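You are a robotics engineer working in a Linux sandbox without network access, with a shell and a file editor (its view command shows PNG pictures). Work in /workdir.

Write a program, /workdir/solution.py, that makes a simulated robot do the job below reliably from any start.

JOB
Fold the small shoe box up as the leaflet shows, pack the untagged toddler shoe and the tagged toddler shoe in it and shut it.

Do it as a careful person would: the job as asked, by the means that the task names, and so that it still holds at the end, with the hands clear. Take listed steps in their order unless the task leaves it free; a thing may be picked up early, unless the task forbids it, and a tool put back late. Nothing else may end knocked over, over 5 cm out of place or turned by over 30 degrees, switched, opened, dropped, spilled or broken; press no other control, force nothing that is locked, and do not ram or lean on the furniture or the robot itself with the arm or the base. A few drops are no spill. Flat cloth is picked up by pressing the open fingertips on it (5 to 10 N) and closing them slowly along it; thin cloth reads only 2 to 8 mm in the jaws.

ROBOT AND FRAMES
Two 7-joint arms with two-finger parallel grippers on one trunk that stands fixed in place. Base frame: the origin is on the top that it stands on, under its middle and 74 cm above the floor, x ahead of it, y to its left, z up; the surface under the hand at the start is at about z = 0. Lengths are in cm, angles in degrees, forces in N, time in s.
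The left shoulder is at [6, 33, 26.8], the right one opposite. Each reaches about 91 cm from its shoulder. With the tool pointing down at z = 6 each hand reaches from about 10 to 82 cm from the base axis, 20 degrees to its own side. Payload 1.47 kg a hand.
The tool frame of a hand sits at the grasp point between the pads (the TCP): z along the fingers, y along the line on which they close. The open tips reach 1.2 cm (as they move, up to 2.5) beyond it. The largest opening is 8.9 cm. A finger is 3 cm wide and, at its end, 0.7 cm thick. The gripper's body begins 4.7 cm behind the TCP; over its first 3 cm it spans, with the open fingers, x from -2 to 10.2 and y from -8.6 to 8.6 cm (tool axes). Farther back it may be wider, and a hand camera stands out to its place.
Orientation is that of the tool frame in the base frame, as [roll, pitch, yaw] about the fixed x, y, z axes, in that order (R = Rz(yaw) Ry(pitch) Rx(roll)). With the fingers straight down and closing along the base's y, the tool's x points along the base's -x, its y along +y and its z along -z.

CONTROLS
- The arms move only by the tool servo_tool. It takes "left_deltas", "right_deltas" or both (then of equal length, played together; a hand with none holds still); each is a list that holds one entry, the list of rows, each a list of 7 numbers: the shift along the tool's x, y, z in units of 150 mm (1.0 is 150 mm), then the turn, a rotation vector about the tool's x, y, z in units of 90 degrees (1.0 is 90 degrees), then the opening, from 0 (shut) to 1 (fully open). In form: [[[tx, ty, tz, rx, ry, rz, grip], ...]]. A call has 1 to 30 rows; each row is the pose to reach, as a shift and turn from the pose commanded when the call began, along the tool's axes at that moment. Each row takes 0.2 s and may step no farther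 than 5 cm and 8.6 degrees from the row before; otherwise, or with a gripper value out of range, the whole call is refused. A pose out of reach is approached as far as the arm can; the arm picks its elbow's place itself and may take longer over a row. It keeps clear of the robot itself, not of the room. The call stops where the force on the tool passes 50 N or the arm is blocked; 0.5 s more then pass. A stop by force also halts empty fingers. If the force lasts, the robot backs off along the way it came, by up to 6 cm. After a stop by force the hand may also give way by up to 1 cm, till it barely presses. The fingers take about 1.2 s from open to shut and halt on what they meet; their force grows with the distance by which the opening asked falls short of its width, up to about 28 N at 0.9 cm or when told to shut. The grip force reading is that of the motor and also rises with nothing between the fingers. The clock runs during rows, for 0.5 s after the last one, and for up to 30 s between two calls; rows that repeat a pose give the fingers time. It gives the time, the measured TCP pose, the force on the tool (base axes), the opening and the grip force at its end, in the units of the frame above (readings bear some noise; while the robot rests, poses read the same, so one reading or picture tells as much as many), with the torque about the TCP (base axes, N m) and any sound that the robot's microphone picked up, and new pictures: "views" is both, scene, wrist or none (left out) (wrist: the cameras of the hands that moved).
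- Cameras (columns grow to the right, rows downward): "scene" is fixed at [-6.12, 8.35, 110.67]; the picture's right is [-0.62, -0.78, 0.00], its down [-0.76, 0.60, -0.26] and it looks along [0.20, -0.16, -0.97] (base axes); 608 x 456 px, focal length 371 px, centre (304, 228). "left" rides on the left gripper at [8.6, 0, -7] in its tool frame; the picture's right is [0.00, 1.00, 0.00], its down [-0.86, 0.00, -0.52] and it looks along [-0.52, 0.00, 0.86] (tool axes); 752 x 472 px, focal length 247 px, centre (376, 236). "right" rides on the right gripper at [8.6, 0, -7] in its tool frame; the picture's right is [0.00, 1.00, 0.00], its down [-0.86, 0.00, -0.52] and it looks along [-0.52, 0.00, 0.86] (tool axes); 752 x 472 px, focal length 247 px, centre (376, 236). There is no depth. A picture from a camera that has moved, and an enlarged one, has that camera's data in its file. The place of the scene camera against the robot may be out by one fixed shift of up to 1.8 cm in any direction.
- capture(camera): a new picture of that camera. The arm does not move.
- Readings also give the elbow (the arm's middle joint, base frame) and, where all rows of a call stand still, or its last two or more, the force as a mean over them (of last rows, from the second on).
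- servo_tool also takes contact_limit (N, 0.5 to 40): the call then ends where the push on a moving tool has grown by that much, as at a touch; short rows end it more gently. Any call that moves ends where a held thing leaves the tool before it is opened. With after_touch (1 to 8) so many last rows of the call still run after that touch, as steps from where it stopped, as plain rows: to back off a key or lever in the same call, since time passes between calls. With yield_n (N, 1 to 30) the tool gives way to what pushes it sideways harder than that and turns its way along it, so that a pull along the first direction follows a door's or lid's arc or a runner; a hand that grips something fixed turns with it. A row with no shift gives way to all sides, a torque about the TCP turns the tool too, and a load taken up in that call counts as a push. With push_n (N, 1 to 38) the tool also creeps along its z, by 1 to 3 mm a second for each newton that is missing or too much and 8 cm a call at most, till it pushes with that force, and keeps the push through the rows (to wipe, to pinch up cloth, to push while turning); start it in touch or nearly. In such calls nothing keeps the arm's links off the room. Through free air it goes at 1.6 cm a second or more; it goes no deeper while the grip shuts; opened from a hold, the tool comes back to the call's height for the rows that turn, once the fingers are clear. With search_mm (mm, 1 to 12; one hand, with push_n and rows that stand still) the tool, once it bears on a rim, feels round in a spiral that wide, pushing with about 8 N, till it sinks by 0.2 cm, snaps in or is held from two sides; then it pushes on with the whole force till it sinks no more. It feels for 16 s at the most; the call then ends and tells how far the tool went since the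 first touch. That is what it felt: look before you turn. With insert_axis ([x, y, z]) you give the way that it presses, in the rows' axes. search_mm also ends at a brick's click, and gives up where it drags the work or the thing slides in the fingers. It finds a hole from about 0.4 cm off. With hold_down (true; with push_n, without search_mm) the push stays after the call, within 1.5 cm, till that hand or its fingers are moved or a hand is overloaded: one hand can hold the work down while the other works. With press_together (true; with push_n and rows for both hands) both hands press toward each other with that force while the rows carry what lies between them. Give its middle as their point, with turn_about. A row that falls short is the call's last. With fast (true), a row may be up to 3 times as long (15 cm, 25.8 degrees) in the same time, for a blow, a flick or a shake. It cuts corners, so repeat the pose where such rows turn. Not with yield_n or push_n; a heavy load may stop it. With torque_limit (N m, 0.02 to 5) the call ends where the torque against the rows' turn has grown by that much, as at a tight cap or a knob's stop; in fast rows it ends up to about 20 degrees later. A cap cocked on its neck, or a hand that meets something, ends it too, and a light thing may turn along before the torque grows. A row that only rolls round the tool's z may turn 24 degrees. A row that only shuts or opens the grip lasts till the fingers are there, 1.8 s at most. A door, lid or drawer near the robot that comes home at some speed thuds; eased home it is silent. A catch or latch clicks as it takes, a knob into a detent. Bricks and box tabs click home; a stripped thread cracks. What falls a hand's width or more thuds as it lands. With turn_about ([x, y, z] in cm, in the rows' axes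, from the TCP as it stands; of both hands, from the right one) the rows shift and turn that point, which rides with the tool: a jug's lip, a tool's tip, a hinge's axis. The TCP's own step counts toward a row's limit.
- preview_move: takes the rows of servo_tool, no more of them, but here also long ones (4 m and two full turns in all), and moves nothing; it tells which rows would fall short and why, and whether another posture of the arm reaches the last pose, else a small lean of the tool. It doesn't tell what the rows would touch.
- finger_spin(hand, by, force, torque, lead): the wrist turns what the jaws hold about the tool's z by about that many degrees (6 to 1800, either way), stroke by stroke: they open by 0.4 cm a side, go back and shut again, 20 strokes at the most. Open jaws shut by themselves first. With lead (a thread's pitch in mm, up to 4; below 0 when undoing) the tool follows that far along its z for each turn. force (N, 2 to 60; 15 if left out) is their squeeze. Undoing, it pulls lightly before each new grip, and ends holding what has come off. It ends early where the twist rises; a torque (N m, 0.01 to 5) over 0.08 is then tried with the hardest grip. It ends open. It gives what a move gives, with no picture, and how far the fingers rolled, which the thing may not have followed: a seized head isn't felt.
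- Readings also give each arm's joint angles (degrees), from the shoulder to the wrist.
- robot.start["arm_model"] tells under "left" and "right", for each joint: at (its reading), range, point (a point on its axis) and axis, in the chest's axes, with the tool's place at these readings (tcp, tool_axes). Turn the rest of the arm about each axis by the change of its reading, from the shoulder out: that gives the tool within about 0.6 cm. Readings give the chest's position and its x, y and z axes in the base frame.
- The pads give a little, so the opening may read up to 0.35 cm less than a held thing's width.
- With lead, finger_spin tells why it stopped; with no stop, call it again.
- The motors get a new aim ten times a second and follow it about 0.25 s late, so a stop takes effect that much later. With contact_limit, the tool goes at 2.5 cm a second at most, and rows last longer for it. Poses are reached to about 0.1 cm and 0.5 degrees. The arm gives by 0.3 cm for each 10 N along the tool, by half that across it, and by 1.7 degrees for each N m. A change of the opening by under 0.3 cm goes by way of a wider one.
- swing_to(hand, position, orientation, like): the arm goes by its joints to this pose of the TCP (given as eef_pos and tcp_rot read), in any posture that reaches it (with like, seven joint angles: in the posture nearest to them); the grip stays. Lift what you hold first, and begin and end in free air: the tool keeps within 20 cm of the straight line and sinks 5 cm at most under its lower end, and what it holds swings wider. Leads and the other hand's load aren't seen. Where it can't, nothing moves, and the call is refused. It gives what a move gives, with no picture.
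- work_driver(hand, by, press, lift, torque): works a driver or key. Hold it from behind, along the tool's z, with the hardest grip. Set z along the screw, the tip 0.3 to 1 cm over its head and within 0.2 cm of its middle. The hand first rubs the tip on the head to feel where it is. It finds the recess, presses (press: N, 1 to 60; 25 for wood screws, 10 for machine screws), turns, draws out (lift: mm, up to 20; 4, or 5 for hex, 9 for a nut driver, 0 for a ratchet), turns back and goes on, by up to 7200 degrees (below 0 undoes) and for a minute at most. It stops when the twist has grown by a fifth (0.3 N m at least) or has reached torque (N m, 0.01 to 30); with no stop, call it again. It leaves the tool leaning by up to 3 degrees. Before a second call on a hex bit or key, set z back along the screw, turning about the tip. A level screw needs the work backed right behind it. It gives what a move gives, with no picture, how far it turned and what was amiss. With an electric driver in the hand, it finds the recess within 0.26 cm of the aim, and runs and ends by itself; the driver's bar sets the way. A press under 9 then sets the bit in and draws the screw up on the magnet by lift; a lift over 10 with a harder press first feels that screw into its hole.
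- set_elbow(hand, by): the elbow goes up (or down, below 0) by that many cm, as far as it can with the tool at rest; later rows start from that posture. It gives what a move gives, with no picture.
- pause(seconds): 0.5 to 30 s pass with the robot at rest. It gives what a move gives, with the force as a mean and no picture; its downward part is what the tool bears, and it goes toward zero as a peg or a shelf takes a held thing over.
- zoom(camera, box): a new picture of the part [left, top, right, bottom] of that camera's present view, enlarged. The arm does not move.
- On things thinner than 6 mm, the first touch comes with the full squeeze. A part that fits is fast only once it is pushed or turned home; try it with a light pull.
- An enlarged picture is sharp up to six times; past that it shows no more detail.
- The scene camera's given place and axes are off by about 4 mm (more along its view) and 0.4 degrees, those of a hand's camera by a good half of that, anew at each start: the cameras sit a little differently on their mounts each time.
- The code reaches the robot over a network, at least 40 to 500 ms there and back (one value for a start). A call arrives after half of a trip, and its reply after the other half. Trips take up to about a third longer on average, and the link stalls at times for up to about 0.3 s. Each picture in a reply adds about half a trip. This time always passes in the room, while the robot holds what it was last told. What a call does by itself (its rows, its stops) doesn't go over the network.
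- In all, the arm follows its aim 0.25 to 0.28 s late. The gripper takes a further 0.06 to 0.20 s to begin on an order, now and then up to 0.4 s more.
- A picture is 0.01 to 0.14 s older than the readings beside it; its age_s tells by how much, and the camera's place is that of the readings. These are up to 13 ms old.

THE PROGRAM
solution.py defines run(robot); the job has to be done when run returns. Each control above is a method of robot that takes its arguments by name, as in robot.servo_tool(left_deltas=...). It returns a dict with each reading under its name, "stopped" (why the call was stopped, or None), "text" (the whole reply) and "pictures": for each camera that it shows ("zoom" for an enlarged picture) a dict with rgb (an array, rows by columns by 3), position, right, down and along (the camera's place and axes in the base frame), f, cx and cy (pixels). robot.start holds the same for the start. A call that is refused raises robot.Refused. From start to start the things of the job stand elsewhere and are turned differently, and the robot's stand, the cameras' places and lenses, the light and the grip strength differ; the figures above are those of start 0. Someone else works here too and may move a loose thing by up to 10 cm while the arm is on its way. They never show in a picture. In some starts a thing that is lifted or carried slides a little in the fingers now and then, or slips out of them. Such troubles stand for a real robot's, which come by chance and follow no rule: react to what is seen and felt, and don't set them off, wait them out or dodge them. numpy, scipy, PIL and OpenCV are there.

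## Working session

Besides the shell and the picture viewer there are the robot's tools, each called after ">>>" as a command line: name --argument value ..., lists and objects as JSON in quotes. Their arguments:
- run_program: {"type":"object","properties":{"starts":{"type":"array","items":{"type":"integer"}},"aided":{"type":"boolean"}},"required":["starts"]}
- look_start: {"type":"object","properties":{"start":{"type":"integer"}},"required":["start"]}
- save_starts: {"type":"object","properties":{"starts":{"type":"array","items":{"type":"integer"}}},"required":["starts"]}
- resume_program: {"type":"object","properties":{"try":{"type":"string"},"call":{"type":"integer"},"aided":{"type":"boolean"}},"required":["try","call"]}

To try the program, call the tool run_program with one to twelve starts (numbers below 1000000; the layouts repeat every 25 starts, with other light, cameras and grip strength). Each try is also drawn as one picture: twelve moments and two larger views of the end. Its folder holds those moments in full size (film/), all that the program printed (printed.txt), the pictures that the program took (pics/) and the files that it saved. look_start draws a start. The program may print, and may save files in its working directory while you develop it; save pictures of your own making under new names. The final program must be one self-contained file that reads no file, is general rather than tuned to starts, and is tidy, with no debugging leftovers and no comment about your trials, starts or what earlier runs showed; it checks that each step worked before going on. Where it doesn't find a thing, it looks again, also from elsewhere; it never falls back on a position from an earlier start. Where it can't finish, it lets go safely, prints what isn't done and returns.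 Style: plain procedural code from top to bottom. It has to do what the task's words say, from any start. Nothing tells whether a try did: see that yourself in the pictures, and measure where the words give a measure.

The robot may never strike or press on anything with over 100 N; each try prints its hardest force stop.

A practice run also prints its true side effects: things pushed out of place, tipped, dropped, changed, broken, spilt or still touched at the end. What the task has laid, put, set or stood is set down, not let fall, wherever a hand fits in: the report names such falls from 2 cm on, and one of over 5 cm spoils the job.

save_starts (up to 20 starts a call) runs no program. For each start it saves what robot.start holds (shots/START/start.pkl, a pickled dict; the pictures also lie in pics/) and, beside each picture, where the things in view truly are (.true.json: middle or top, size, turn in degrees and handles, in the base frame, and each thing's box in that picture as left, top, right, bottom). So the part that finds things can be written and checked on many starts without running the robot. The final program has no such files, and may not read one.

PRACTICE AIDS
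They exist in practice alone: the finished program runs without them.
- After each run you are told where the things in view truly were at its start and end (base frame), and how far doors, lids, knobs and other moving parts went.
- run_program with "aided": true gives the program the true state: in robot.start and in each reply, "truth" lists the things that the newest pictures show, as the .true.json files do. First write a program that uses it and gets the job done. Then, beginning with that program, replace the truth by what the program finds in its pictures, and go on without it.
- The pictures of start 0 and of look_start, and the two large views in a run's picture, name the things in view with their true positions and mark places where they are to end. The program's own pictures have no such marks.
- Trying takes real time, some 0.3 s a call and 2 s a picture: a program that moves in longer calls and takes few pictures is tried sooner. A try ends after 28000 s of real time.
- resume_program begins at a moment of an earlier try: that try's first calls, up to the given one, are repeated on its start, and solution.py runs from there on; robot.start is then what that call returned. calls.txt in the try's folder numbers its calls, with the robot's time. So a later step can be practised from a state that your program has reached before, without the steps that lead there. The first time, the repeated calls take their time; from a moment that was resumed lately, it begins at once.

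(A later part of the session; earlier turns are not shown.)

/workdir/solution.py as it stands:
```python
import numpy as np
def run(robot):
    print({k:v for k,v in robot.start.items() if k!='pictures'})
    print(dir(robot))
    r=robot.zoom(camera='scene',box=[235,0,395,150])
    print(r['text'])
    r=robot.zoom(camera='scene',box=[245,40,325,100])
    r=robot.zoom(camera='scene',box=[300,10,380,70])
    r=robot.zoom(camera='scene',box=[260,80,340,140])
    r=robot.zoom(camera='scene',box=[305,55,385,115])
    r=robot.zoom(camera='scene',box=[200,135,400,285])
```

View /workdir/m.png

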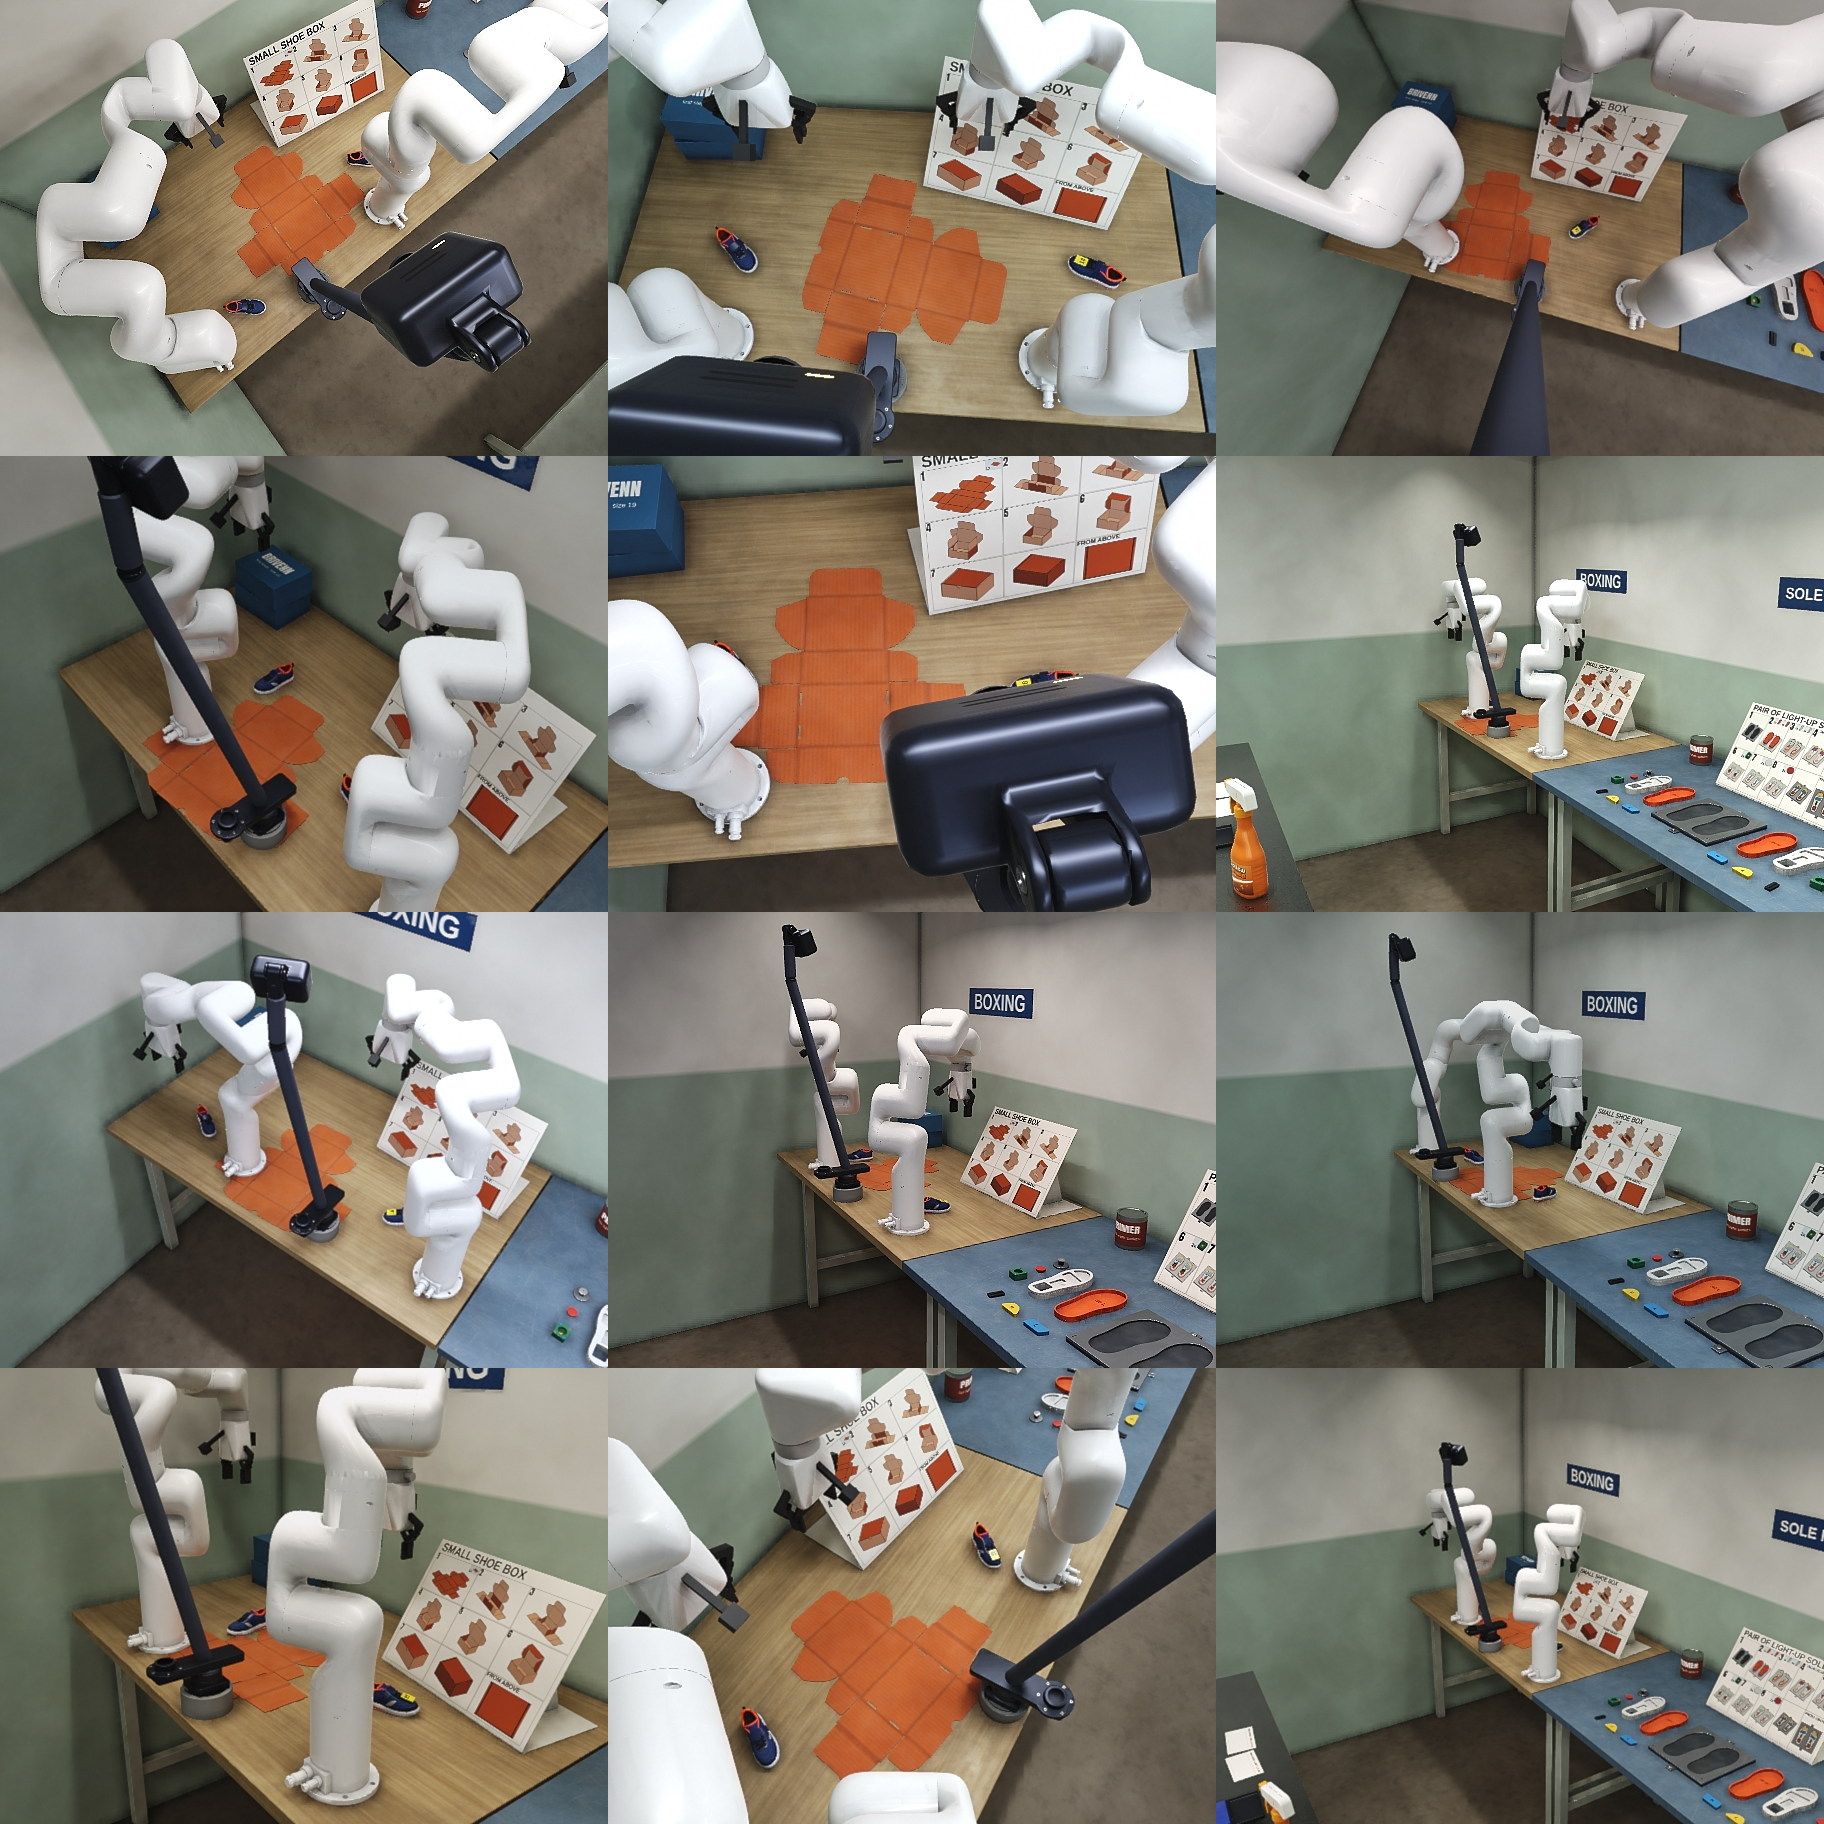

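```bash
mkdir -p /workdir/dev; cd /workdir/dev; cat > lib.py <<'EOF'
import numpy as np, cv2, json, pickle
from scipy.spatial.transform import Rotation as Rot
np.set_printoptions(precision=2, suppress=True, linewidth=200)
S = {}
def unit(v):
    v = np.asarray(v, float); return v / np.linalg.norm(v)
def rot(axis, deg):
    return Rot.from_rotvec(unit(axis) * np.radians(deg)).as_matrix()
def frame(z, x):
    z = unit(z); x = np.asarray(x, float); x = unit(x - z * (x @ z))
    return np.column_stack([x, np.cross(z, x), z])
def meas(h, r=None):
    r = r or S['r']
    return np.array(r[h + '_eef_pos'], float), Rot.from_euler('xyz', r[h + '_tcp_rot'], degrees=True).as_matrix()
def force(h): return np.array(S['r'][h + '_wrist_force'], float)
def init(robot):
    S['robot'] = robot; S['r'] = robot.start; S['truth'] = {}; S['n'] = 0
    for h in ('left', 'right'):
        S[h] = meas(h); S[h + 'g'] = min(1.0, robot.start[h + '_width'] / 8.88)
        if robot.start[h + '_width'] < 0.15: S[h + 'g'] = 0.0
    note(robot.start)
def note(r):
    for o in r.get('truth', []) or []:
        S['truth'][o['name'].replace('small shoe box ', '')] = o
def call(name, **kw):
    r = getattr(S['robot'], name)(**kw); S['n'] += 1
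    if 'left_eef_pos' in r or 'right_eef_pos' in r: S['r'] = {**S['r'], **r}
    note(r); return r
def steps(a, b, v, w):
    return max(1, int(np.ceil(max(np.linalg.norm(b[0] - a[0]) / v, np.degrees(Rot.from_matrix(a[1].T @ b[1]).magnitude()) / w))))
def between(a, b, n):
    d = Rot.from_matrix(a[1].T @ b[1]).as_rotvec()
    return [(a[0] + (b[0] - a[0]) * k / n, a[1] @ Rot.from_rotvec(d * k / n).as_matrix(), a[2] + (b[2] - a[2]) * k / n) for k in range(1, n + 1)]
def rows_of(h, seq):
    p0, R0 = S[h]
    return [[*map(float, R0.T @ (p - p0) / 15), *map(float, Rot.from_matrix(R0.T @ R).as_rotvec() / (np.pi / 2)), float(np.clip(g, 0, 1))] for p, R, g in seq]
def move(v=4.0, w=8.0, views='none', hold=0, quiet=False, **kw):
    paths = {h: kw.pop(h) for h in ('left', 'right') if h in kw}
    cur = {h: (*S[h], S[h + 'g']) for h in paths}; seq = {h: [] for h in paths}
    for i in range(max(len(p) for p in paths.values())):
        nxt = {}
        for h, p in paths.items():
            q = tuple(p[min(i, len(p) - 1)]) + (None, None)
            nxt[h] = (cur[h][0] if q[0] is None else np.asarray(q[0], float), cur[h][1] if q[1] is None else q[1], cur[h][2] if q[2] is None else q[2])
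        n = max(steps(cur[h], nxt[h], v, w) for h in paths)
        for h in paths: seq[h] += between(cur[h], nxt[h], n)
        cur = nxt
    for h in paths: seq[h] += [seq[h][-1]] * hold
    N = len(next(iter(seq.values())))
    for i in range(0, N, 30):
        r = call('servo_tool', views=views if i + 30 >= N else 'none', **{h + '_deltas': [rows_of(h, seq[h][i:i + 30])] for h in paths}, **kw)
        off = False
        for h in paths:
            p, R, g = seq[h][min(i + 29, N - 1)]; S[h] = (p, R); S[h + 'g'] = g
            m = meas(h); e = np.linalg.norm(m[0] - p); a = np.degrees(Rot.from_matrix(m[1].T @ R).magnitude())
            if r['stopped'] or e > 0.8 or a > 3 or 'push_n' in kw or 'yield_n' in kw:
                S[h] = m
                if not quiet: print('  !', S['n'], h, r['stopped'], 'err %.2f %.1f' % (e, a), m[0], force(h), extra(r))
                off = off or bool(r['stopped'])
        if off: break
    return r
def extra(r):
    return ' | '.join(l for l in r['text'].split('\n') if not l.startswith(('t:', 'left_', 'right_', 'chest')))
def boxframe():
    b = S['truth']['small shoe box']; a = np.radians(b['yaw'])
    return np.array([b['centre'][0], b['centre'][1], 0.0]), rot([0, 0, 1], b['yaw'])
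def angles():
    return {k: o['now'] for k, o in S['truth'].items() if 'now' in o}
def campose(pos, target, up):
    """tool pose that puts the hand camera at pos looking at target; up = picture's up direction"""
    al = unit(np.asarray(target, float) - pos); dn = -np.asarray(up, float); dn = unit(dn - al * (dn @ al)); rt = np.cross(dn, al)
    C = np.column_stack([[0, 1, 0], [-0.856, 0, -0.517], [-0.517, 0, 0.856]])
    R = Rot.from_matrix(np.column_stack([rt, dn, al]) @ C.T).as_matrix()
    return np.asarray(pos, float) - R @ [8.5, 0, -7], R
DOWN = frame([0, 0, -1], [-1, 0, 0])
EOF
cat > mk.sh <<'EOF'
#!/bin/bash
cd /workdir/dev; cat lib.py "$@" > /workdir/solution.py; python3 -m py_compile /workdir/solution.py
EOF
chmod +x mk.sh
cat > e1.py <<'EOF'
def run(robot):
    init(robot)
    p,R=campose(np.array([24,-9.6,36.]),[24,-9.6,0],[-1,0,0])
    r=move(left=[(p,R,0.0)],views='both'); print(r['text'])
    for b in ([190,60,380,250],[370,60,560,250],[190,220,380,410],[370,220,560,410]):
        call('zoom',camera='left',box=b)
    print(json.dumps(S['truth']))
    # look at the right gripper
    r=move(left=[([25,10,32],DOWN)]); 
    r=move(right=[([35,-55,35],None),([28,-15,25],DOWN,0.0)],hold=3); print(r['text'])
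    p,R=campose(np.array([28,12,29.]),[28,-15,29],[0,0,1])
    r=move(left=[(p+[0,0,0],R)],views='wrist'); print(r['text'])
    call('zoom',camera='left',box=[250,100,500,330])
    r=move(right=[(None,rot([0,0,1],90)@DOWN)]); print(r['text'])
    call('zoom',camera='left',box=[250,100,500,330])
    r=move(right=[(None,None,1.0)],hold=3); print(r['text'])
    call('zoom',camera='left',box=[250,100,500,330])
EOF
./mk.sh e1.py; python3 -c "import mujoco" ; pip list 2>/dev/null
```

```text
(no output)
```

>>> run_program --starts '[0]' --aided true

```text
start 0: the program ran to its end; ended at 17 s after 13 calls; force stops 0; side effects: none; picture: runs/003_start0/film.png
truly, at the start (base frame, cm): small shoe box middle [17.5, -9.6, 0.1], turned -92.0 degrees; untagged toddler shoe middle [7.9, 19.0, 2.6], turned 142.0 degrees; small shoe box inside top [17.9, -9.7, 0.2], turned -92.0 degrees; tagged toddler shoe middle [21.3, -38.2, 2.6], turned 142.0 degrees; small shoe box tuck flap middle [43.6, -10.4, 0.1], turned to -0.0 degrees (shut 90.0, open 0.0); small shoe box left lid wing middle [35.5, -0.5, 0.1], turned to 0.0 degrees (shut 90.0, open 0.0); small shoe box lid middle [35.2, -10.1, 0.1], turned to -0.0 degrees (shut 90.0, open 0.0); small shoe box left back ear middle [26.5, 0.5, 0.1], turned to 0.0 degrees (shut 90.0, open 0.0); small shoe box back wall middle [26.4, -9.9, 0.1], turned to -0.0 degrees (shut 90.0, open 0.0); small shoe box right lid wing middle [35.0, -19.8, 0.1], turned to 0.0 degrees (shut 90.0, open 0.0); heel light middle [15.5, -94.0, 0.9], turned -95.0 degrees; packed blue carton middle [54.7, 31.5, 11.0], turned -92.0 degrees; cell lid middle [22.5, -94.0, 0.5], turned -90.0 degrees; shank middle [5.5, -99.0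, 0.5], turned -98.0 degrees; small shoe box right back ear middle [25.9, -20.3, 0.1], turned to 0.0 degrees (shut 90.0, open 0.0); small shoe box left outer wall middle [17.8, 1.6, 0.1], turned to -0.0 degrees (shut 90.0, open 0.0)
truly, at the end (base frame, cm): small shoe box middle [17.5, -9.6, 0.1], turned -92.0 degrees; untagged toddler shoe middle [7.9, 19.0, 2.6], turned 142.0 degrees; small shoe box inside top [17.9, -9.7, 0.2], turned -92.0 degrees; tagged toddler shoe middle [21.3, -38.2, 2.6], turned 142.0 degrees; small shoe box back wall middle [26.4, -9.9, 0.1], turned to -0.0 degrees (shut 90.0, open 0.0); small shoe box right back ear middle [25.9, -20.3, 0.1], turned to 0.0 degrees (shut 90.0, open 0.0); small shoe box right lid wing middle [35.0, -19.8, 0.1], turned to 0.0 degrees (shut 90.0, open 0.0); small shoe box lid middle [35.2, -10.1, 0.1], turned to -0.0 degrees (shut 90.0, open 0.0); small shoe box right outer wall middle [17.2, -20.9, 0.1], turned to -0.0 degrees (shut 90.0, open 0.0); small shoe box right wall top middle [17.1, -24.4, 0.1], turned to 0.0 degrees (shut 90.0, open 0.0); small shoe box left back ear middle [26.5, 0.5, 0.1], turned to 0.0 degrees (shut 90.0, open 0.0); small shoe box tuck flap middle [43.6, -10.4, 0.1], turned to -0.0 degrees (shut 90.0, open 0.0); small shoe box left lid wing middle [35.5, -0.5, 0.1], turned to 0.0 degrees (shut 90.0, open 0.0); small shoe box right inner wall middle [17.0, -27.8, 0.1], turned to 0.0 degrees (shut 90.0, open 0.0); small shoe box left outer wall middle [17.8, 1.6, 0.1], turned to -0.0 degrees (shut 90.0, open 0.0); small shoe box right front ear middle [8.5, -19.8, 0.1], turned to -0.0 degrees (shut 90.0, open 0.0)
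truly, parts that move: small shoe box tuck flap turns from 90 (shut) to 0 (open) degrees: -0 at the start, -0 to -0 on the way, -0 at the end; small shoe box left lid wing turns from 90 (shut) to 0 (open) degrees: 0 at the start, 0 to 0 on the way, 0 at the end; small shoe box lid turns from 90 (shut) to 0 (open) degrees: -0 at the start, -0 to -0 on the way, -0 at the end; small shoe box left back ear turns from 90 (shut) to 0 (open) degrees: 0 at the start, 0 to 0 on the way, 0 at the end; small shoe box back wall turns from 90 (shut) to 0 (open) degrees: -0 at the start, -0 to -0 on the way, -0 at the end; small shoe box right lid wing turns from 90 (shut) to 0 (open) degrees: 0 at the start, 0 to 0 on the way, 0 at the end; small shoe box right back ear turns from 90 (shut) to 0 (open) degrees: 0 at the start, 0 to 0 on the way, 0 at the end; small shoe box left outer wall turns from 90 (shut) to 0 (open) degrees: -0 at the start, -0 to -0 on the way, -0 at the end
s: [30.6, -34.9, 8.8, 133.8, 15.8, 82.4, -140.0]
left_elbow: [-5.15, 38.72, 53.9]
right_eef_pos: [28.29, -15.09, 25.01]
right_tcp_rot: [-179.9, -0.1, 179.8]
right_wrist_force: [-0.1, -0.1, 0.3]
right_wrist_torque: [-0.04, 0.01, -0.01]
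right_width: 0.02
right_gripper_force: 20.8
right_joint angles: [-42.2, -76.2, 48.6, 141.0, 48.2, 102.7, 166.9]
right_elbow: [-11.61, -11.39, 36.93]
left joints allow a turn about the tool's z of: [120.0, -340.0]
the left forearm leant on something, up to 38 N
chest position: [0.0, -0.01, 26.8]
chest axes: [[1.0, 0.0, 0.0], [0.0, 1.0, 0.0], [0.0, 0.0, 1.0]]
hardest press of base, trunk or arm so far: 37 N
stops so far: 1
stopped in row 3 (left hand): the arm was blocked (forearm on something outside); the commanded pose is now the measured one
t: 14.2
left_eef_pos: [25.31, 9.31, 31.44]
left_tcp_rot: [-172.9, -8.0, -176.0]
left_wrist_force: [0.0, 1.3, -0.8]
left_wrist_torque: [0.0, 0.0, -0.01]
left_width: 0.0
left_gripper_force: 23.0
left_joint angles: [30.6, -35.0, 8.8, 133.9, 15.8, 82.3, -140.0]
left_elbow: [-5.15, 38.72, 53.9]
right_eef_pos: [28.28, -15.06, 25.03]
right_tcp_rot: [-179.9, -0.1, -90.1]
right_wrist_force: [-0.1, 0.2, 0.3]
right_wrist_torque: [0.01, 0.0, -0.02]
right_width: 0.02
right_gripper_force: 20.3
right_joint angles: [-23.1, -58.6, 44.0, 143.5, 36.3, 86.9, 91.4]
right_elbow: [-13.86, -20.75, 45.25]
right joints allow a turn about the tool's z of: [100.0, -360.0]
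chest position: [0.0, -0.01, 26.8]
chest axes: [[1.0, 0.0, 0.0], [0.0, 1.0, 0.0], [0.0, 0.0, 1.0]]
hardest press of base, trunk or arm so far: 37 N
stops so far: 1
t: 17.0
left_eef_pos: [25.31, 9.31, 31.44]
left_tcp_rot: [-172.9, -8.0, -176.0]
left_wrist_force: [-0.5, 0.0, 0.0]
left_mean force: [0.11, -0.03, -0.08]
left_wrist_torque: [0.02, -0.01, -0.03]
left_width: 0.0
left_gripper_force: 22.9
left_joint angles: [30.6, -35.0, 8.8, 133.9, 15.8, 82.3, -140.0]
left_elbow: [-5.15, 38.72, 53.9]
right_eef_pos: [28.28, -15.05, 25.01]
right_tcp_rot: [-179.9, -0.1, -90.2]
right_wrist_force: [0.6, 0.1, -0.1]
right_mean force: [-0.13, 0.01, -0.14]
right_wrist_torque: [-0.02, 0.01, -0.02]
right_width: 8.88
right_gripper_force: 0.2
right_joint angles: [-23.1, -58.6, 44.0, 143.5, 36.4, 86.8, 91.5]
right_elbow: [-13.86, -20.75, 45.25]
right joints allow a turn about the tool's z of: [100.0, -360.0]
chest position: [0.0, -0.01, 26.8]
chest axes: [[1.0, 0.0, 0.0], [0.0, 1.0, 0.0], [0.0, 0.0, 1.0]]
hardest press of base, trunk or arm so far: 37 N
stops so far: 1
```

View /workdir/runs/003_start0/film.png

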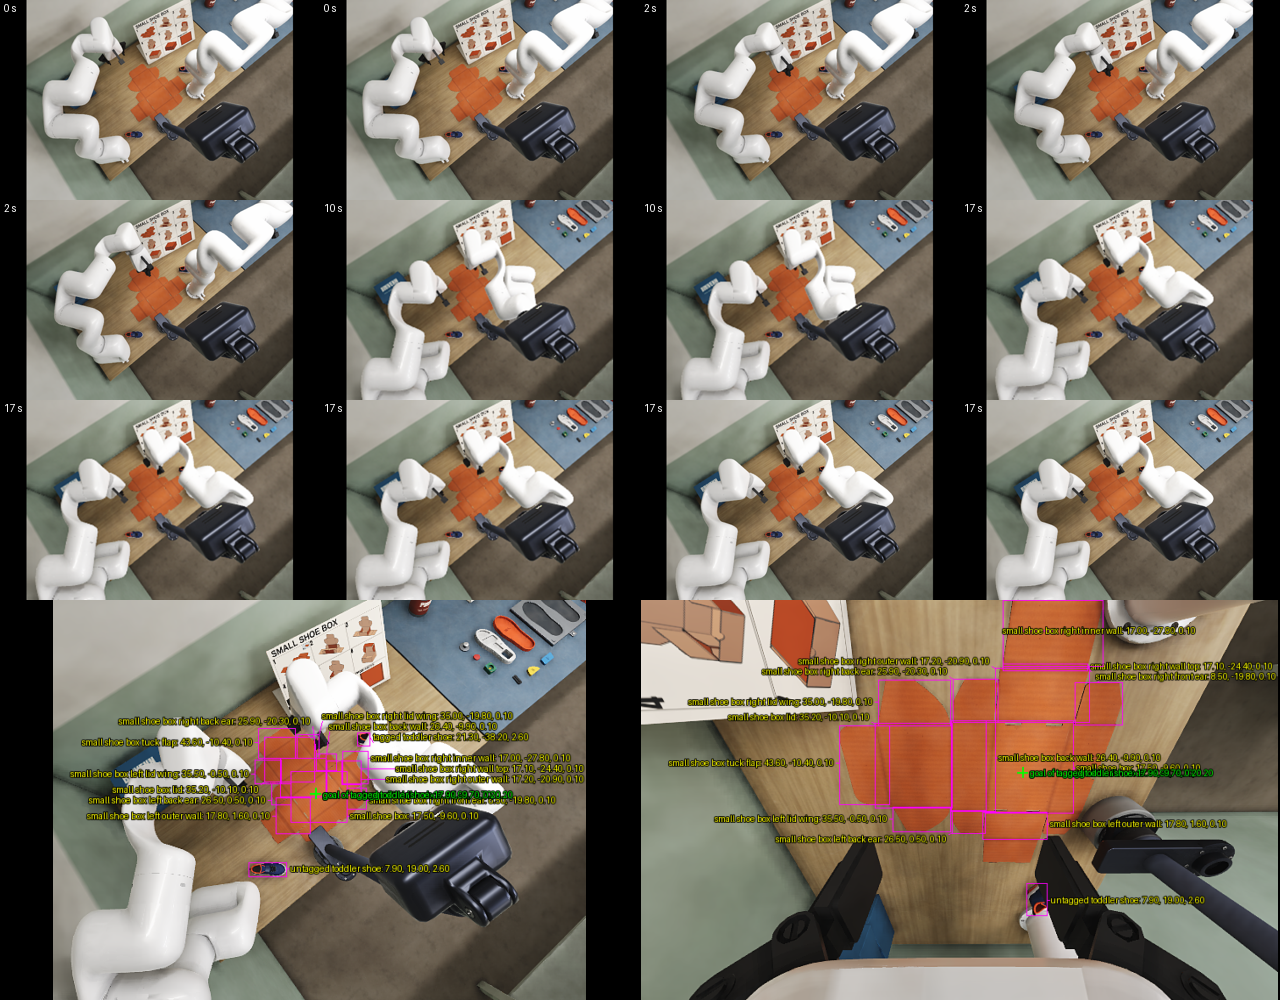

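View /workdir/runs/003_start0/pics/001_left.png

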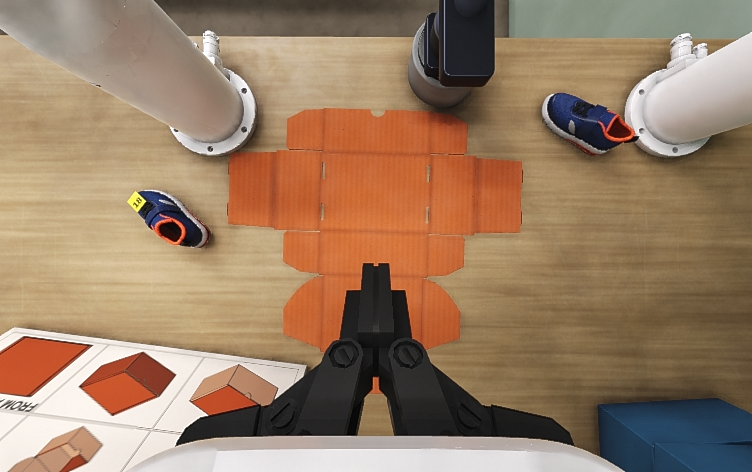

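```bash
cd /workdir/runs/003_start0; python3 - <<'EOF'
import json,numpy as np,cv2
t=[l for l in open('printed.txt') if l.startswith('{"small')][0]
T=json.loads(t)
b=T['small shoe box']; 
c=np.array([17.45,-9.62,0]); a=np.radians(-91.7)
ex=np.array([np.cos(a),np.sin(a),0]); ey=np.array([-np.sin(a),np.cos(a),0])
for k,o in T.items():
    if 'pivot' in o:
        f=lambda p:np.round([(np.array(p)-c)@ex,(np.array(p)-c)@ey],2)
        print(k,'c',f(o['centre']),'piv',f(o['pivot']),o['pivot'][2],o['shut_open'],[f(h) for h in o.get('handles',[])])
# ortho mosaic
s=30; U,V=np.meshgrid(np.arange(-24,24,1/s),np.arange(31,-15,-1/s))
P=c+U[...,None]*ex+V[...,None]*ey+[0,0,.15]
out=np.zeros(U.shape+(3,),np.uint8)
for n in ['001_left','002_zoom','003_zoom','004_zoom','005_zoom']:
    j=json.load(open(f'pics/{n}.json')); im=cv2.imread(f'pics/{n}.png')
    d=P-j['position']; z=d@j['along']; u=j['f']*(d@j['right'])/z+j['cx']-.5; v=j['f']*(d@j['down'])/z+j['cy']-.5
    w=cv2.remap(im,u.astype('f'),v.astype('f'),cv2.INTER_LINEAR); m=(u>=0)&(v>=0)&(u<im.shape[1]-1)&(v<im.shape[0]-1)
    out[m]=w[m]
    print(j,im.shape)
cv2.imwrite('/workdir/ortho0.png',out)
EOF
```

```text
tuck flap c [ 0.   26.16] piv [-1.000e-02  2.326e+01] 0.1 [90.0, 0.0] [array([-0.06, 28.26])]
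left lid wing c [-9.65 17.77] piv [-7.25 17.64] 0.1 [90.0, 0.0] [array([-12.09,  19.  ])]
lid c [-0.05 17.76] piv [ 0.02 12.16] 0.1 [90.0, 0.0] []
left back ear c [-10.38   8.75] piv [-7.79  8.92] 0.1 [90.0, 0.0] [array([-12.37,   8.39])]
back wall c [0.01 8.95] piv [0.01 5.75] 0.1 [90.0, 0.0] []
right lid wing c [ 9.65 17.84] piv [ 7.26 17.67] 0.1 [90.0, 0.0] [array([12.02, 19.01])]
right back ear c [10.42  8.76] piv [7.82 8.99] 0.1 [90.0, 0.0] [array([12.34,  8.42])]
left outer wall c [-11.23   0.02] piv [-8.02  0.01] 0.1 [90.0, 0.0] []
right outer wall c [11.28  0.08] piv [8.08 0.09] 0.1 [90.0, 0.0] []
left wall top c [-1.473e+01  1.000e-02] piv [-14.43   0.02] 0.1 [90.0, 0.0] []
right wall top c [14.78  0.09] piv [14.48  0.08] 0.1 [90.0, 0.0] []
front wall c [ 0.04 -8.85] piv [ 0.05 -5.65] 0.1 [90.0, 0.0] []
{'position': [23.95, -9.74, 36.19], 'right': [0.001, 1.0, 0.0042], 'down': [1.0, -0.001, -0.0009], 'along': [-0.0009, 0.0042, -1.0], 'f': 246.6, 'cx': 376.0, 'cy': 236.0, 'age_s': 0.036} (472, 752, 3)
{'position': [23.98, -9.73, 36.2], 'right': [0.0008, 1.0, 0.0031], 'down': [1.0, -0.0008, -0.0017], 'along': [-0.0017, 0.0031, -1.0], 'f': 612.6, 'cx': 602.1, 'cy': 437.2, 'age_s': 0.034} (472, 752, 3)
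{'position': [23.97, -9.74, 36.2], 'right': [0.0007, 1.0, 0.003], 'down': [1.0, -0.0007, -0.0019], 'along': [-0.0019, 0.003, -1.0], 'f': 612.6, 'cx': 154.9, 'cy': 437.2, 'age_s': 0.048} (472, 752, 3)
{'position': [23.96, -9.74, 36.19], 'right': [0.0008, 1.0, 0.003], 'down': [1.0, -0.0008, -0.0019], 'along': [-0.0019, 0.003, -1.0], 'f': 612.6, 'cx': 602.1, 'cy': 39.7, 'age_s': 0.019} (472, 752, 3)
{'position': [23.96, -9.73, 36.19], 'right': [0.0008, 1.0, 0.0031], 'down': [1.0, -0.0008, -0.0019], 'along': [-0.0019, 0.0031, -1.0], 'f': 612.6, 'cx': 154.9, 'cy': 39.7, 'age_s': 0.046} (472, 752, 3)
```

View /workdir/ortho0.png

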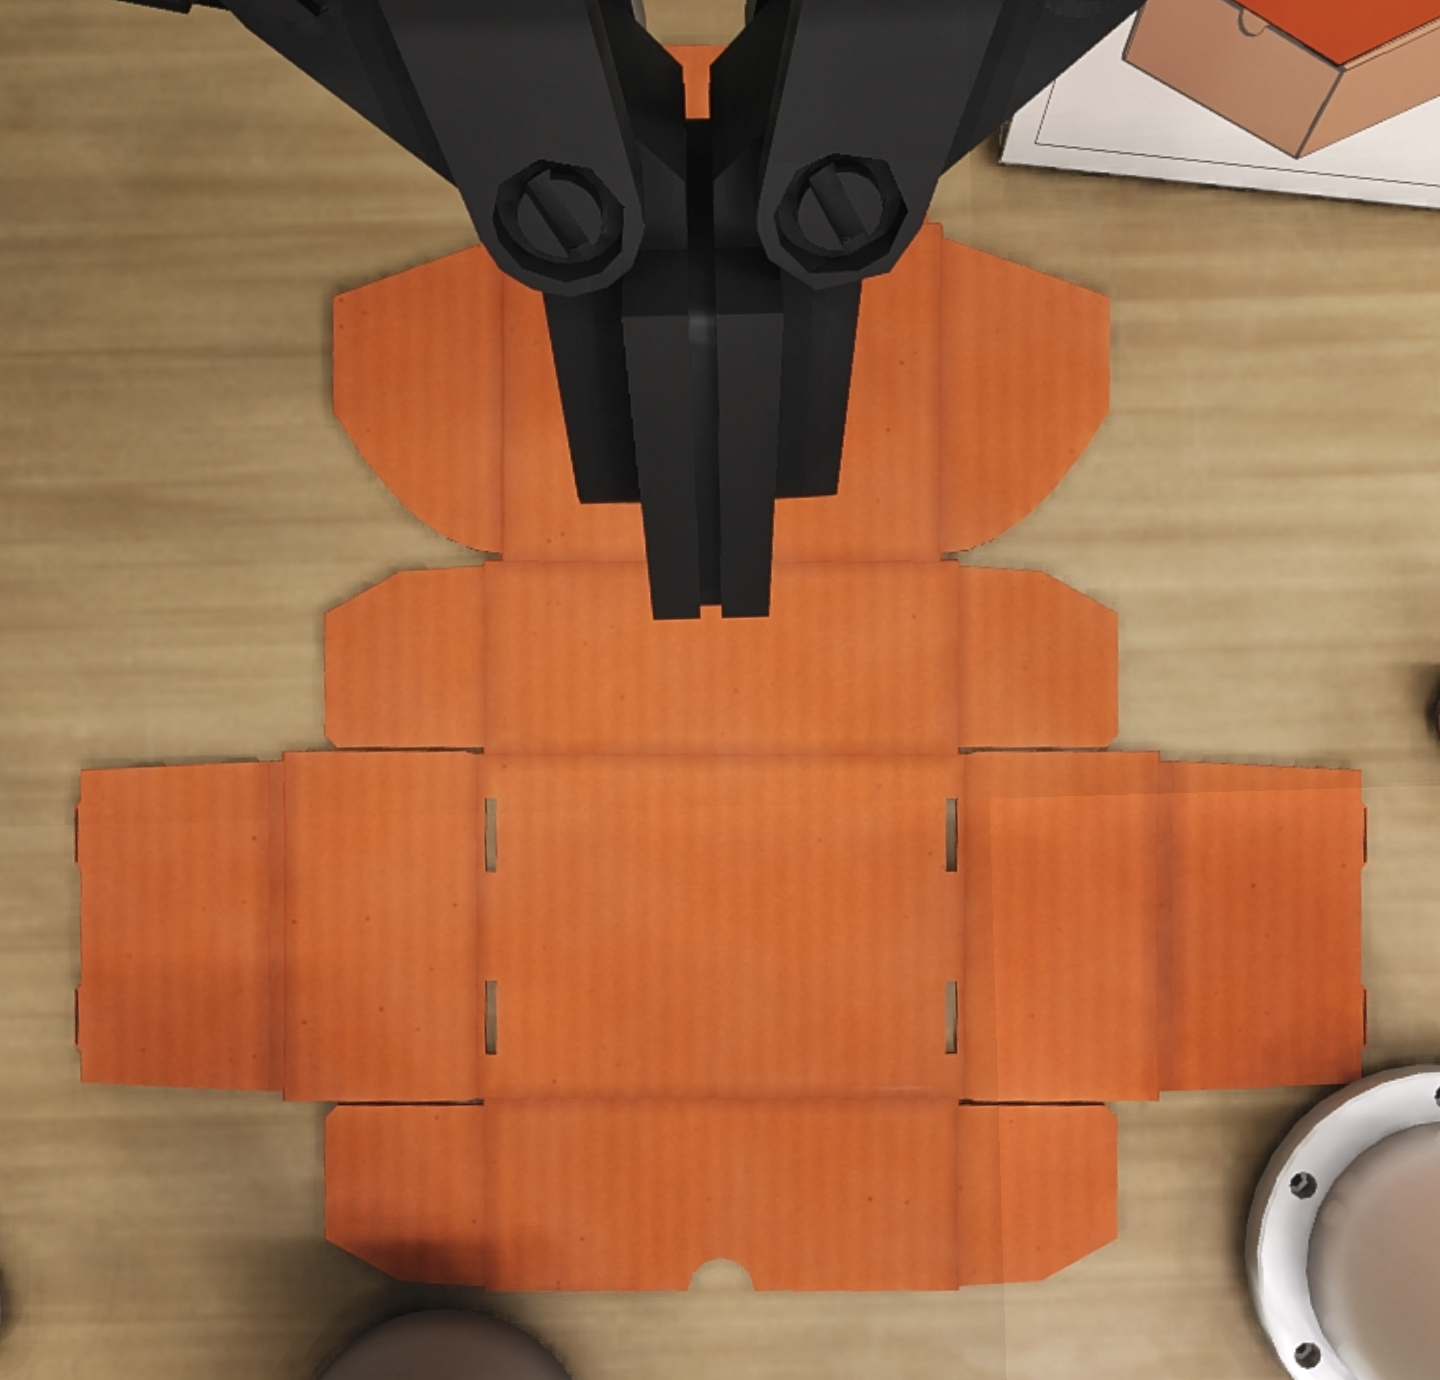

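```bash
cd /workdir/dev; cat >> lib.py <<'EOF'
def fk(h, q):
    m = S['model'][h]; R = np.eye(3); t = np.zeros(3); pts = []; axs = []
    for a, p, q0, qi in zip(m['axis'], m['point'], m['at'], q):
        pts.append(R @ p + t); axs.append(R @ a)
        Q = rot(a, qi - q0); t = t + R @ (p - Q @ np.array(p)); R = R @ Q
    c = np.array([0, 0, 26.8])
    return R @ m['tcp'] + t + c, R @ np.array(m['tool_axes']).T, np.array(pts) + c, np.array(axs)
def ik(h, p, R, q0, bias=None, n=60):
    q = np.array(q0, float); lo, hi = np.array(S['model'][h]['range']).T
    for it in range(n):
        P, Q, pts, axs = fk(h, q)
        e = np.r_[(p - P) / 30, Rot.from_matrix(R @ Q.T).as_rotvec()]
        J = np.vstack([np.cross(axs, P - pts).T / 30, axs.T])
        Ji = J.T @ np.linalg.inv(J @ J.T + 1e-4 * np.eye(6))
        d = Ji @ e
        if it < n - 8:
            g = np.zeros(7); g[2] = -np.radians(q[2] - (bias or 0)); d += 0.5 * (np.eye(7) - Ji @ J) @ g
        q = np.clip(q + np.degrees(d) * min(1, 0.3 / (np.abs(d).max() + 1e-9)), lo + 2, hi - 2)
    return q, np.linalg.norm(e)
def swing(h, p, R, bias=None):
    p = np.asarray(p, float); best = None
    s = 1 if h == 'left' else -1
    az = np.degrees(np.arctan2(p[1] - 33 * s, p[0] - 6))
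    for j7 in (-120, 0, 120):
        q, e = ik(h, p, R, [-s * az, 0, 0, 90, 0, 90, j7], bias)
        c = e * 1000 + abs(q[2] - (bias or 0)) + 0.3 * abs(q[4])
        if best is None or c < best[0]: best = (c, q, e)
    r = call('swing_to', hand=h, position=list(map(float, p)), orientation=list(map(float, Rot.from_matrix(R).as_euler('xyz', degrees=True))), like=list(map(float, best[1])))
    S[h] = meas(h)
    if r['stopped'] or best[2] > 1e-2: print('swing', h, r['stopped'], best)
    return r
def short(k): return ''.join(w[0] for w in k.split()) if k != 'lid' else 'lid'
def rep(tag, h=None, look=None):
    if look:
        for k in [k for k, o in S['truth'].items() if 'now' in o]: del S['truth'][k]
        for c in look.split(): call('capture', camera=c)
    s = '%3d %5.1f %s' % (S['n'], S['r']['t'], tag)
    for k in ([h] if h else []):
        s += ' p%s F%s w%.2f' % (meas(k)[0], np.array(S['r'].get(k + '_wrist_force')), S['r'][k + '_width'])
    if look:
        b = S['truth'].get('small shoe box', {})
        s += ' box%s %s t%s ' % (b.get('centre'), b.get('yaw'), b.get('tilt')) + ' '.join('%s=%.0f' % (short(k), a) for k, a in sorted(angles().items()) if abs(a) > 0.9)
    print(s)
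def still(h, n=3, **kw):
    return move(**{h: [(None,)]}, hold=n - 1, **kw)
EOF
sed -i "s/    note(robot.start)/    note(robot.start); S['model'] = robot.start.get('arm_model') or MODEL/" lib.py
python3 - <<'EOF'
import pickle
d=pickle.load(open('/workdir/shots/0/start.pkl','rb'))
open('/workdir/dev/lib.py','a').write('MODEL = '+repr(d['arm_model'])+'\n')
EOF
cat > e2.py <<'EOF'
def run(robot):
    init(robot)
    c=np.array([17.45,-9.62,0]); B=rot([0,0,1],-91.7)
    W=lambda u,v,z: c+B@[u,v,z]
    L=frame([0,0,-1],B@[0,1,0]); 
    move(left=[([40,12,20],None,0.0)],right=[(None,None,0.0)])
    swing('left',[36,12,10],L)
    swing('right',[30,-45,20],L); swing('right',W(3,14,12),L)
    print(S['r']['left_joint angles'],S['r']['right_joint angles'])
    move(left=[([36,12,3.5],L)])
    r=move(left=[([36,12,1.5],L)],v=0.1,contact_limit=2); rep('touch','left'); print(extra(r))
    still('left'); rep('still','left')
    for k in range(3):
        move(left=[(S['left'][0]-[0,0,.1],L)],hold=2); rep('down','left')
    still('left',5,push_n=10); rep('push','left')
    for k in range(3):
        move(left=[(S['left'][0]+[0,.5,0],L)],v=.1,push_n=10,quiet=True); rep('slide','left')
    move(left=[([36,12,6],L)])
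    move(right=[(W(3,14,3.5),L)])
    r=move(right=[(W(3,14,1.5),L)],v=0.1,contact_limit=2); rep('touch','right')
    still('right',5,push_n=10); rep('push','right')
    for k in range(3):
        move(right=[(S['right'][0]+[0,.7,0],L)],v=.1,push_n=10,quiet=True); rep('slide','right','scene')
    for k in range(3):
        move(right=[(S['right'][0]+[0,-.7,0],L)],v=.1,push_n=10,quiet=True); rep('slide','right','scene')
    for a in (10,-10):
        move(right=[(None,rot([0,0,1],a)@S['right'][1])],w=2,push_n=10,quiet=True); rep('turn','right','scene')
EOF
./mk.sh e2.py
```

```text
(no output)
```

>>> run_program --starts '[0]' --aided true

```text
start 0: the program ran to its end; ended at 51 s after 34 calls; force stops 0; side effects: baby box lid is still touched; picture: runs/004_start0/film.png
truly, at the start (base frame, cm): small shoe box middle [17.5, -9.6, 0.1], turned -92.0 degrees; untagged toddler shoe middle [7.9, 19.0, 2.6], turned 142.0 degrees; small shoe box inside top [17.9, -9.7, 0.2], turned -92.0 degrees; tagged toddler shoe middle [21.3, -38.2, 2.6], turned 142.0 degrees; small shoe box tuck flap middle [43.6, -10.4, 0.1], turned to -0.0 degrees (shut 90.0, open 0.0); small shoe box left lid wing middle [35.5, -0.5, 0.1], turned to 0.0 degrees (shut 90.0, open 0.0); small shoe box lid middle [35.2, -10.1, 0.1], turned to -0.0 degrees (shut 90.0, open 0.0); small shoe box left back ear middle [26.5, 0.5, 0.1], turned to 0.0 degrees (shut 90.0, open 0.0); small shoe box back wall middle [26.4, -9.9, 0.1], turned to -0.0 degrees (shut 90.0, open 0.0); small shoe box right lid wing middle [35.0, -19.8, 0.1], turned to 0.0 degrees (shut 90.0, open 0.0); heel light middle [15.5, -94.0, 0.9], turned -95.0 degrees; packed blue carton middle [54.7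, 31.5, 11.0], turned -92.0 degrees; cell lid middle [22.5, -94.0, 0.5], turned -90.0 degrees; shank middle [5.5, -99.0, 0.5], turned -98.0 degrees; small shoe box right back ear middle [25.9, -20.3, 0.1], turned to 0.0 degrees (shut 90.0, open 0.0); small shoe box left outer wall middle [17.8, 1.6, 0.1], turned to -0.0 degrees (shut 90.0, open 0.0)
truly, at the end (base frame, cm): small shoe box middle [17.8, -9.3, 0.1], turned -92.0 degrees; untagged toddler shoe middle [7.9, 19.0, 2.6], turned 142.0 degrees; small shoe box inside top [18.2, -9.3, 0.2], turned -92.0 degrees; tagged toddler shoe middle [21.3, -38.2, 2.6], turned 142.0 degrees; small shoe box lid middle [35.4, -9.7, 0.1], turned to 0.1 degrees (shut 90.0, open 0.0); small shoe box back wall middle [26.7, -9.5, 0.1], turned to -0.0 degrees (shut 90.0, open 0.0); small shoe box right lid wing middle [35.3, -19.4, 0.1], turned to 0.3 degrees (shut 90.0, open 0.0); small shoe box right back ear middle [26.2, -19.9, 0.1], turned to 0.2 degrees (shut 90.0, open 0.0); small shoe box tuck flap middle [43.9, -10.0, 0.1], turned to 0.0 degrees (shut 90.0, open 0.0); small shoe box left lid wing middle [35.8, -0.1, 0.1], turned to 0.2 degrees (shut 90.0, open 0.0); small shoe box left back ear middle [26.8, 0.9, 0.1], turned to 0.1 degrees (shut 90.0, open 0.0); small shoe box right outer wall middle [17.4, -20.6, 0.1], turned to 0.0 degrees (shut 90.0, open 0.0); small shoe box right wall top middle [17.4, -24.0, 0.1], turned to 0.0 degrees (shut 90.0, open 0.0); small shoe box left inner wall middle [18.3, 8.8, 0.1], turned to 0.0 degrees (shut 90.0, open 0.0); small shoe box left wall top middle [18.2, 5.5, 0.1], turned to 0.0 degrees (shut 90.0, open 0.0); small shoe box left outer wall middle [18.1, 2.0, 0.1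], turned to -0.0 degrees (shut 90.0, open 0.0)
truly, parts that move: small shoe box tuck flap turns from 90 (shut) to 0 (open) degrees: -0 at the start, -0 to -0 on the way, 0 at the end; small shoe box left lid wing turns from 90 (shut) to 0 (open) degrees: 0 at the start, 0 to 0.2 on the way, 0.2 at the end; small shoe box lid turns from 90 (shut) to 0 (open) degrees: -0 at the start, -0 to 0.1 on the way, 0.1 at the end; small shoe box left back ear turns from 90 (shut) to 0 (open) degrees: 0 at the start, 0 to 0.1 on the way, 0.1 at the end; small shoe box back wall turns from 90 (shut) to 0 (open) degrees: -0 at the start, -0.1 to -0 on the way, -0 at the end; small shoe box right lid wing turns from 90 (shut) to 0 (open) degrees: 0 at the start, 0 to 0.3 on the way, 0.3 at the end; small shoe box right back ear turns from 90 (shut) to 0 (open) degrees: 0 at the start, 0 to 0.2 on the way, 0.2 at the end; small shoe box left outer wall turns from 90 (shut) to 0 (open) degrees: -0 at the start, -0 to -0 on the way, -0 at the end
 on the tool changed by as much as was asked; the commanded pose now lies on the row's line, as far along as the tool got
  6  16.0 touch p[36.07 11.94  2.43] F[ 0.5  0.4 -0.7] w0.00
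left joints allow a turn about the tool's z of: [250.0, -140.0] | stopped in row 13 (left hand): the force on the tool changed by as much as was asked; the commanded pose now lies on the row's line, as far along as the tool got
  7  17.4 still p[36.06 11.95  2.44] F[ 0.5 -0.1 -0.4] w0.00
  8  18.6 down p[36.08 11.94  2.43] F[ 0.8 -0.1  1.8] w0.00
  9  19.9 down p[36.08 11.93  2.43] F[-1.7  1.   5.9] w0.00
 10  21.1 down p[36.08 11.93  2.43] F[-2.9  2.1  8.8] w0.00
  ! 11 left None err 0.29 0.1 [36.08 11.94  2.42] [-2.   1.1 10.3] left joints allow a turn about the tool's z of: [250.0, -140.0]
 11  22.7 push p[36.08 11.94  2.42] F[-2.   1.1 10.3] w0.00
 12  24.3 slide p[36.14 12.07  2.45] F[-2.6 -4.2  9.4] w0.00
 13  26.0 slide p[36.23 12.55  2.44] F[-0.2 -5.3  9.3] w0.00
 14  27.6 slide p[36.25 13.03  2.45] F[-1.5 -5.4  8.4] w0.00
  ! 17 right stopped in row 11 (right hand): the force on the tool changed by as much as was asked; the commanded pose now lies on the row's line, as far along as the tool got err 1.14 0.1 [ 31.34 -13.14   2.63] [-0.7  1.   0.2] right joints allow a turn about the tool's z of: [130.0, -210.0] | stopped in row 11 (right hand): the force on the tool changed by as much as was asked; the commanded pose now lies on the row's line, as far along as the tool got
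 17  32.5 touch p[ 31.34 -13.14   2.63] F[-0.7  1.   0.2] w0.01
  ! 18 right None err 0.16 0.2 [ 31.45 -13.02   2.61] [-0.9 -2.7  9.7] right joints allow a turn about the tool's z of: [130.0, -210.0]
 18  34.1 push p[ 31.45 -13.02   2.61] F[-0.9 -2.7  9.7] w0.01
 20  36.1 slide p[ 31.49 -12.39   2.6 ] F[-0.4 -3.6 10. ] w0.01 box[17.6, -9.0, 0.1] -91.0 t0 
 22  38.3 slide p[ 31.45 -11.69   2.62] F[-0.7 -2.9  9.3] w0.01 box[17.6, -8.4, 0.1] -91.0 t0 
 24  40.5 slide p[ 31.44 -10.96   2.61] F[-0.3 -3.3 10.3] w0.01 box[17.6, -7.7, 0.1] -91.0 t0 
 26  42.7 slide p[ 31.51 -11.27   2.6 ] F[-1.6  3.   9.6] w0.01 box[17.7, -8.0, 0.1] -91.0 t0 
 28  44.9 slide p[ 31.59 -11.99   2.62] F[-0.9  4.8  9.4] w0.01 box[17.7, -8.7, 0.1] -91.0 t0 
 30  47.1 slide p[ 31.58 -12.64   2.59] F[-0.7  4.5 10.3] w0.01 box[17.8, -9.2, 0.1] -92.0 t0 
 32  48.9 turn p[ 31.57 -12.81   2.61] F[0.8 2.4 9.9] w0.01 box[17.8, -9.3, 0.1] -92.0 t0 
 34  50.7 turn p[ 31.56 -12.84   2.61] F[0.1 1.3 9.7] w0.01 box[17.8, -9.3, 0.1] -92.0 t0
```

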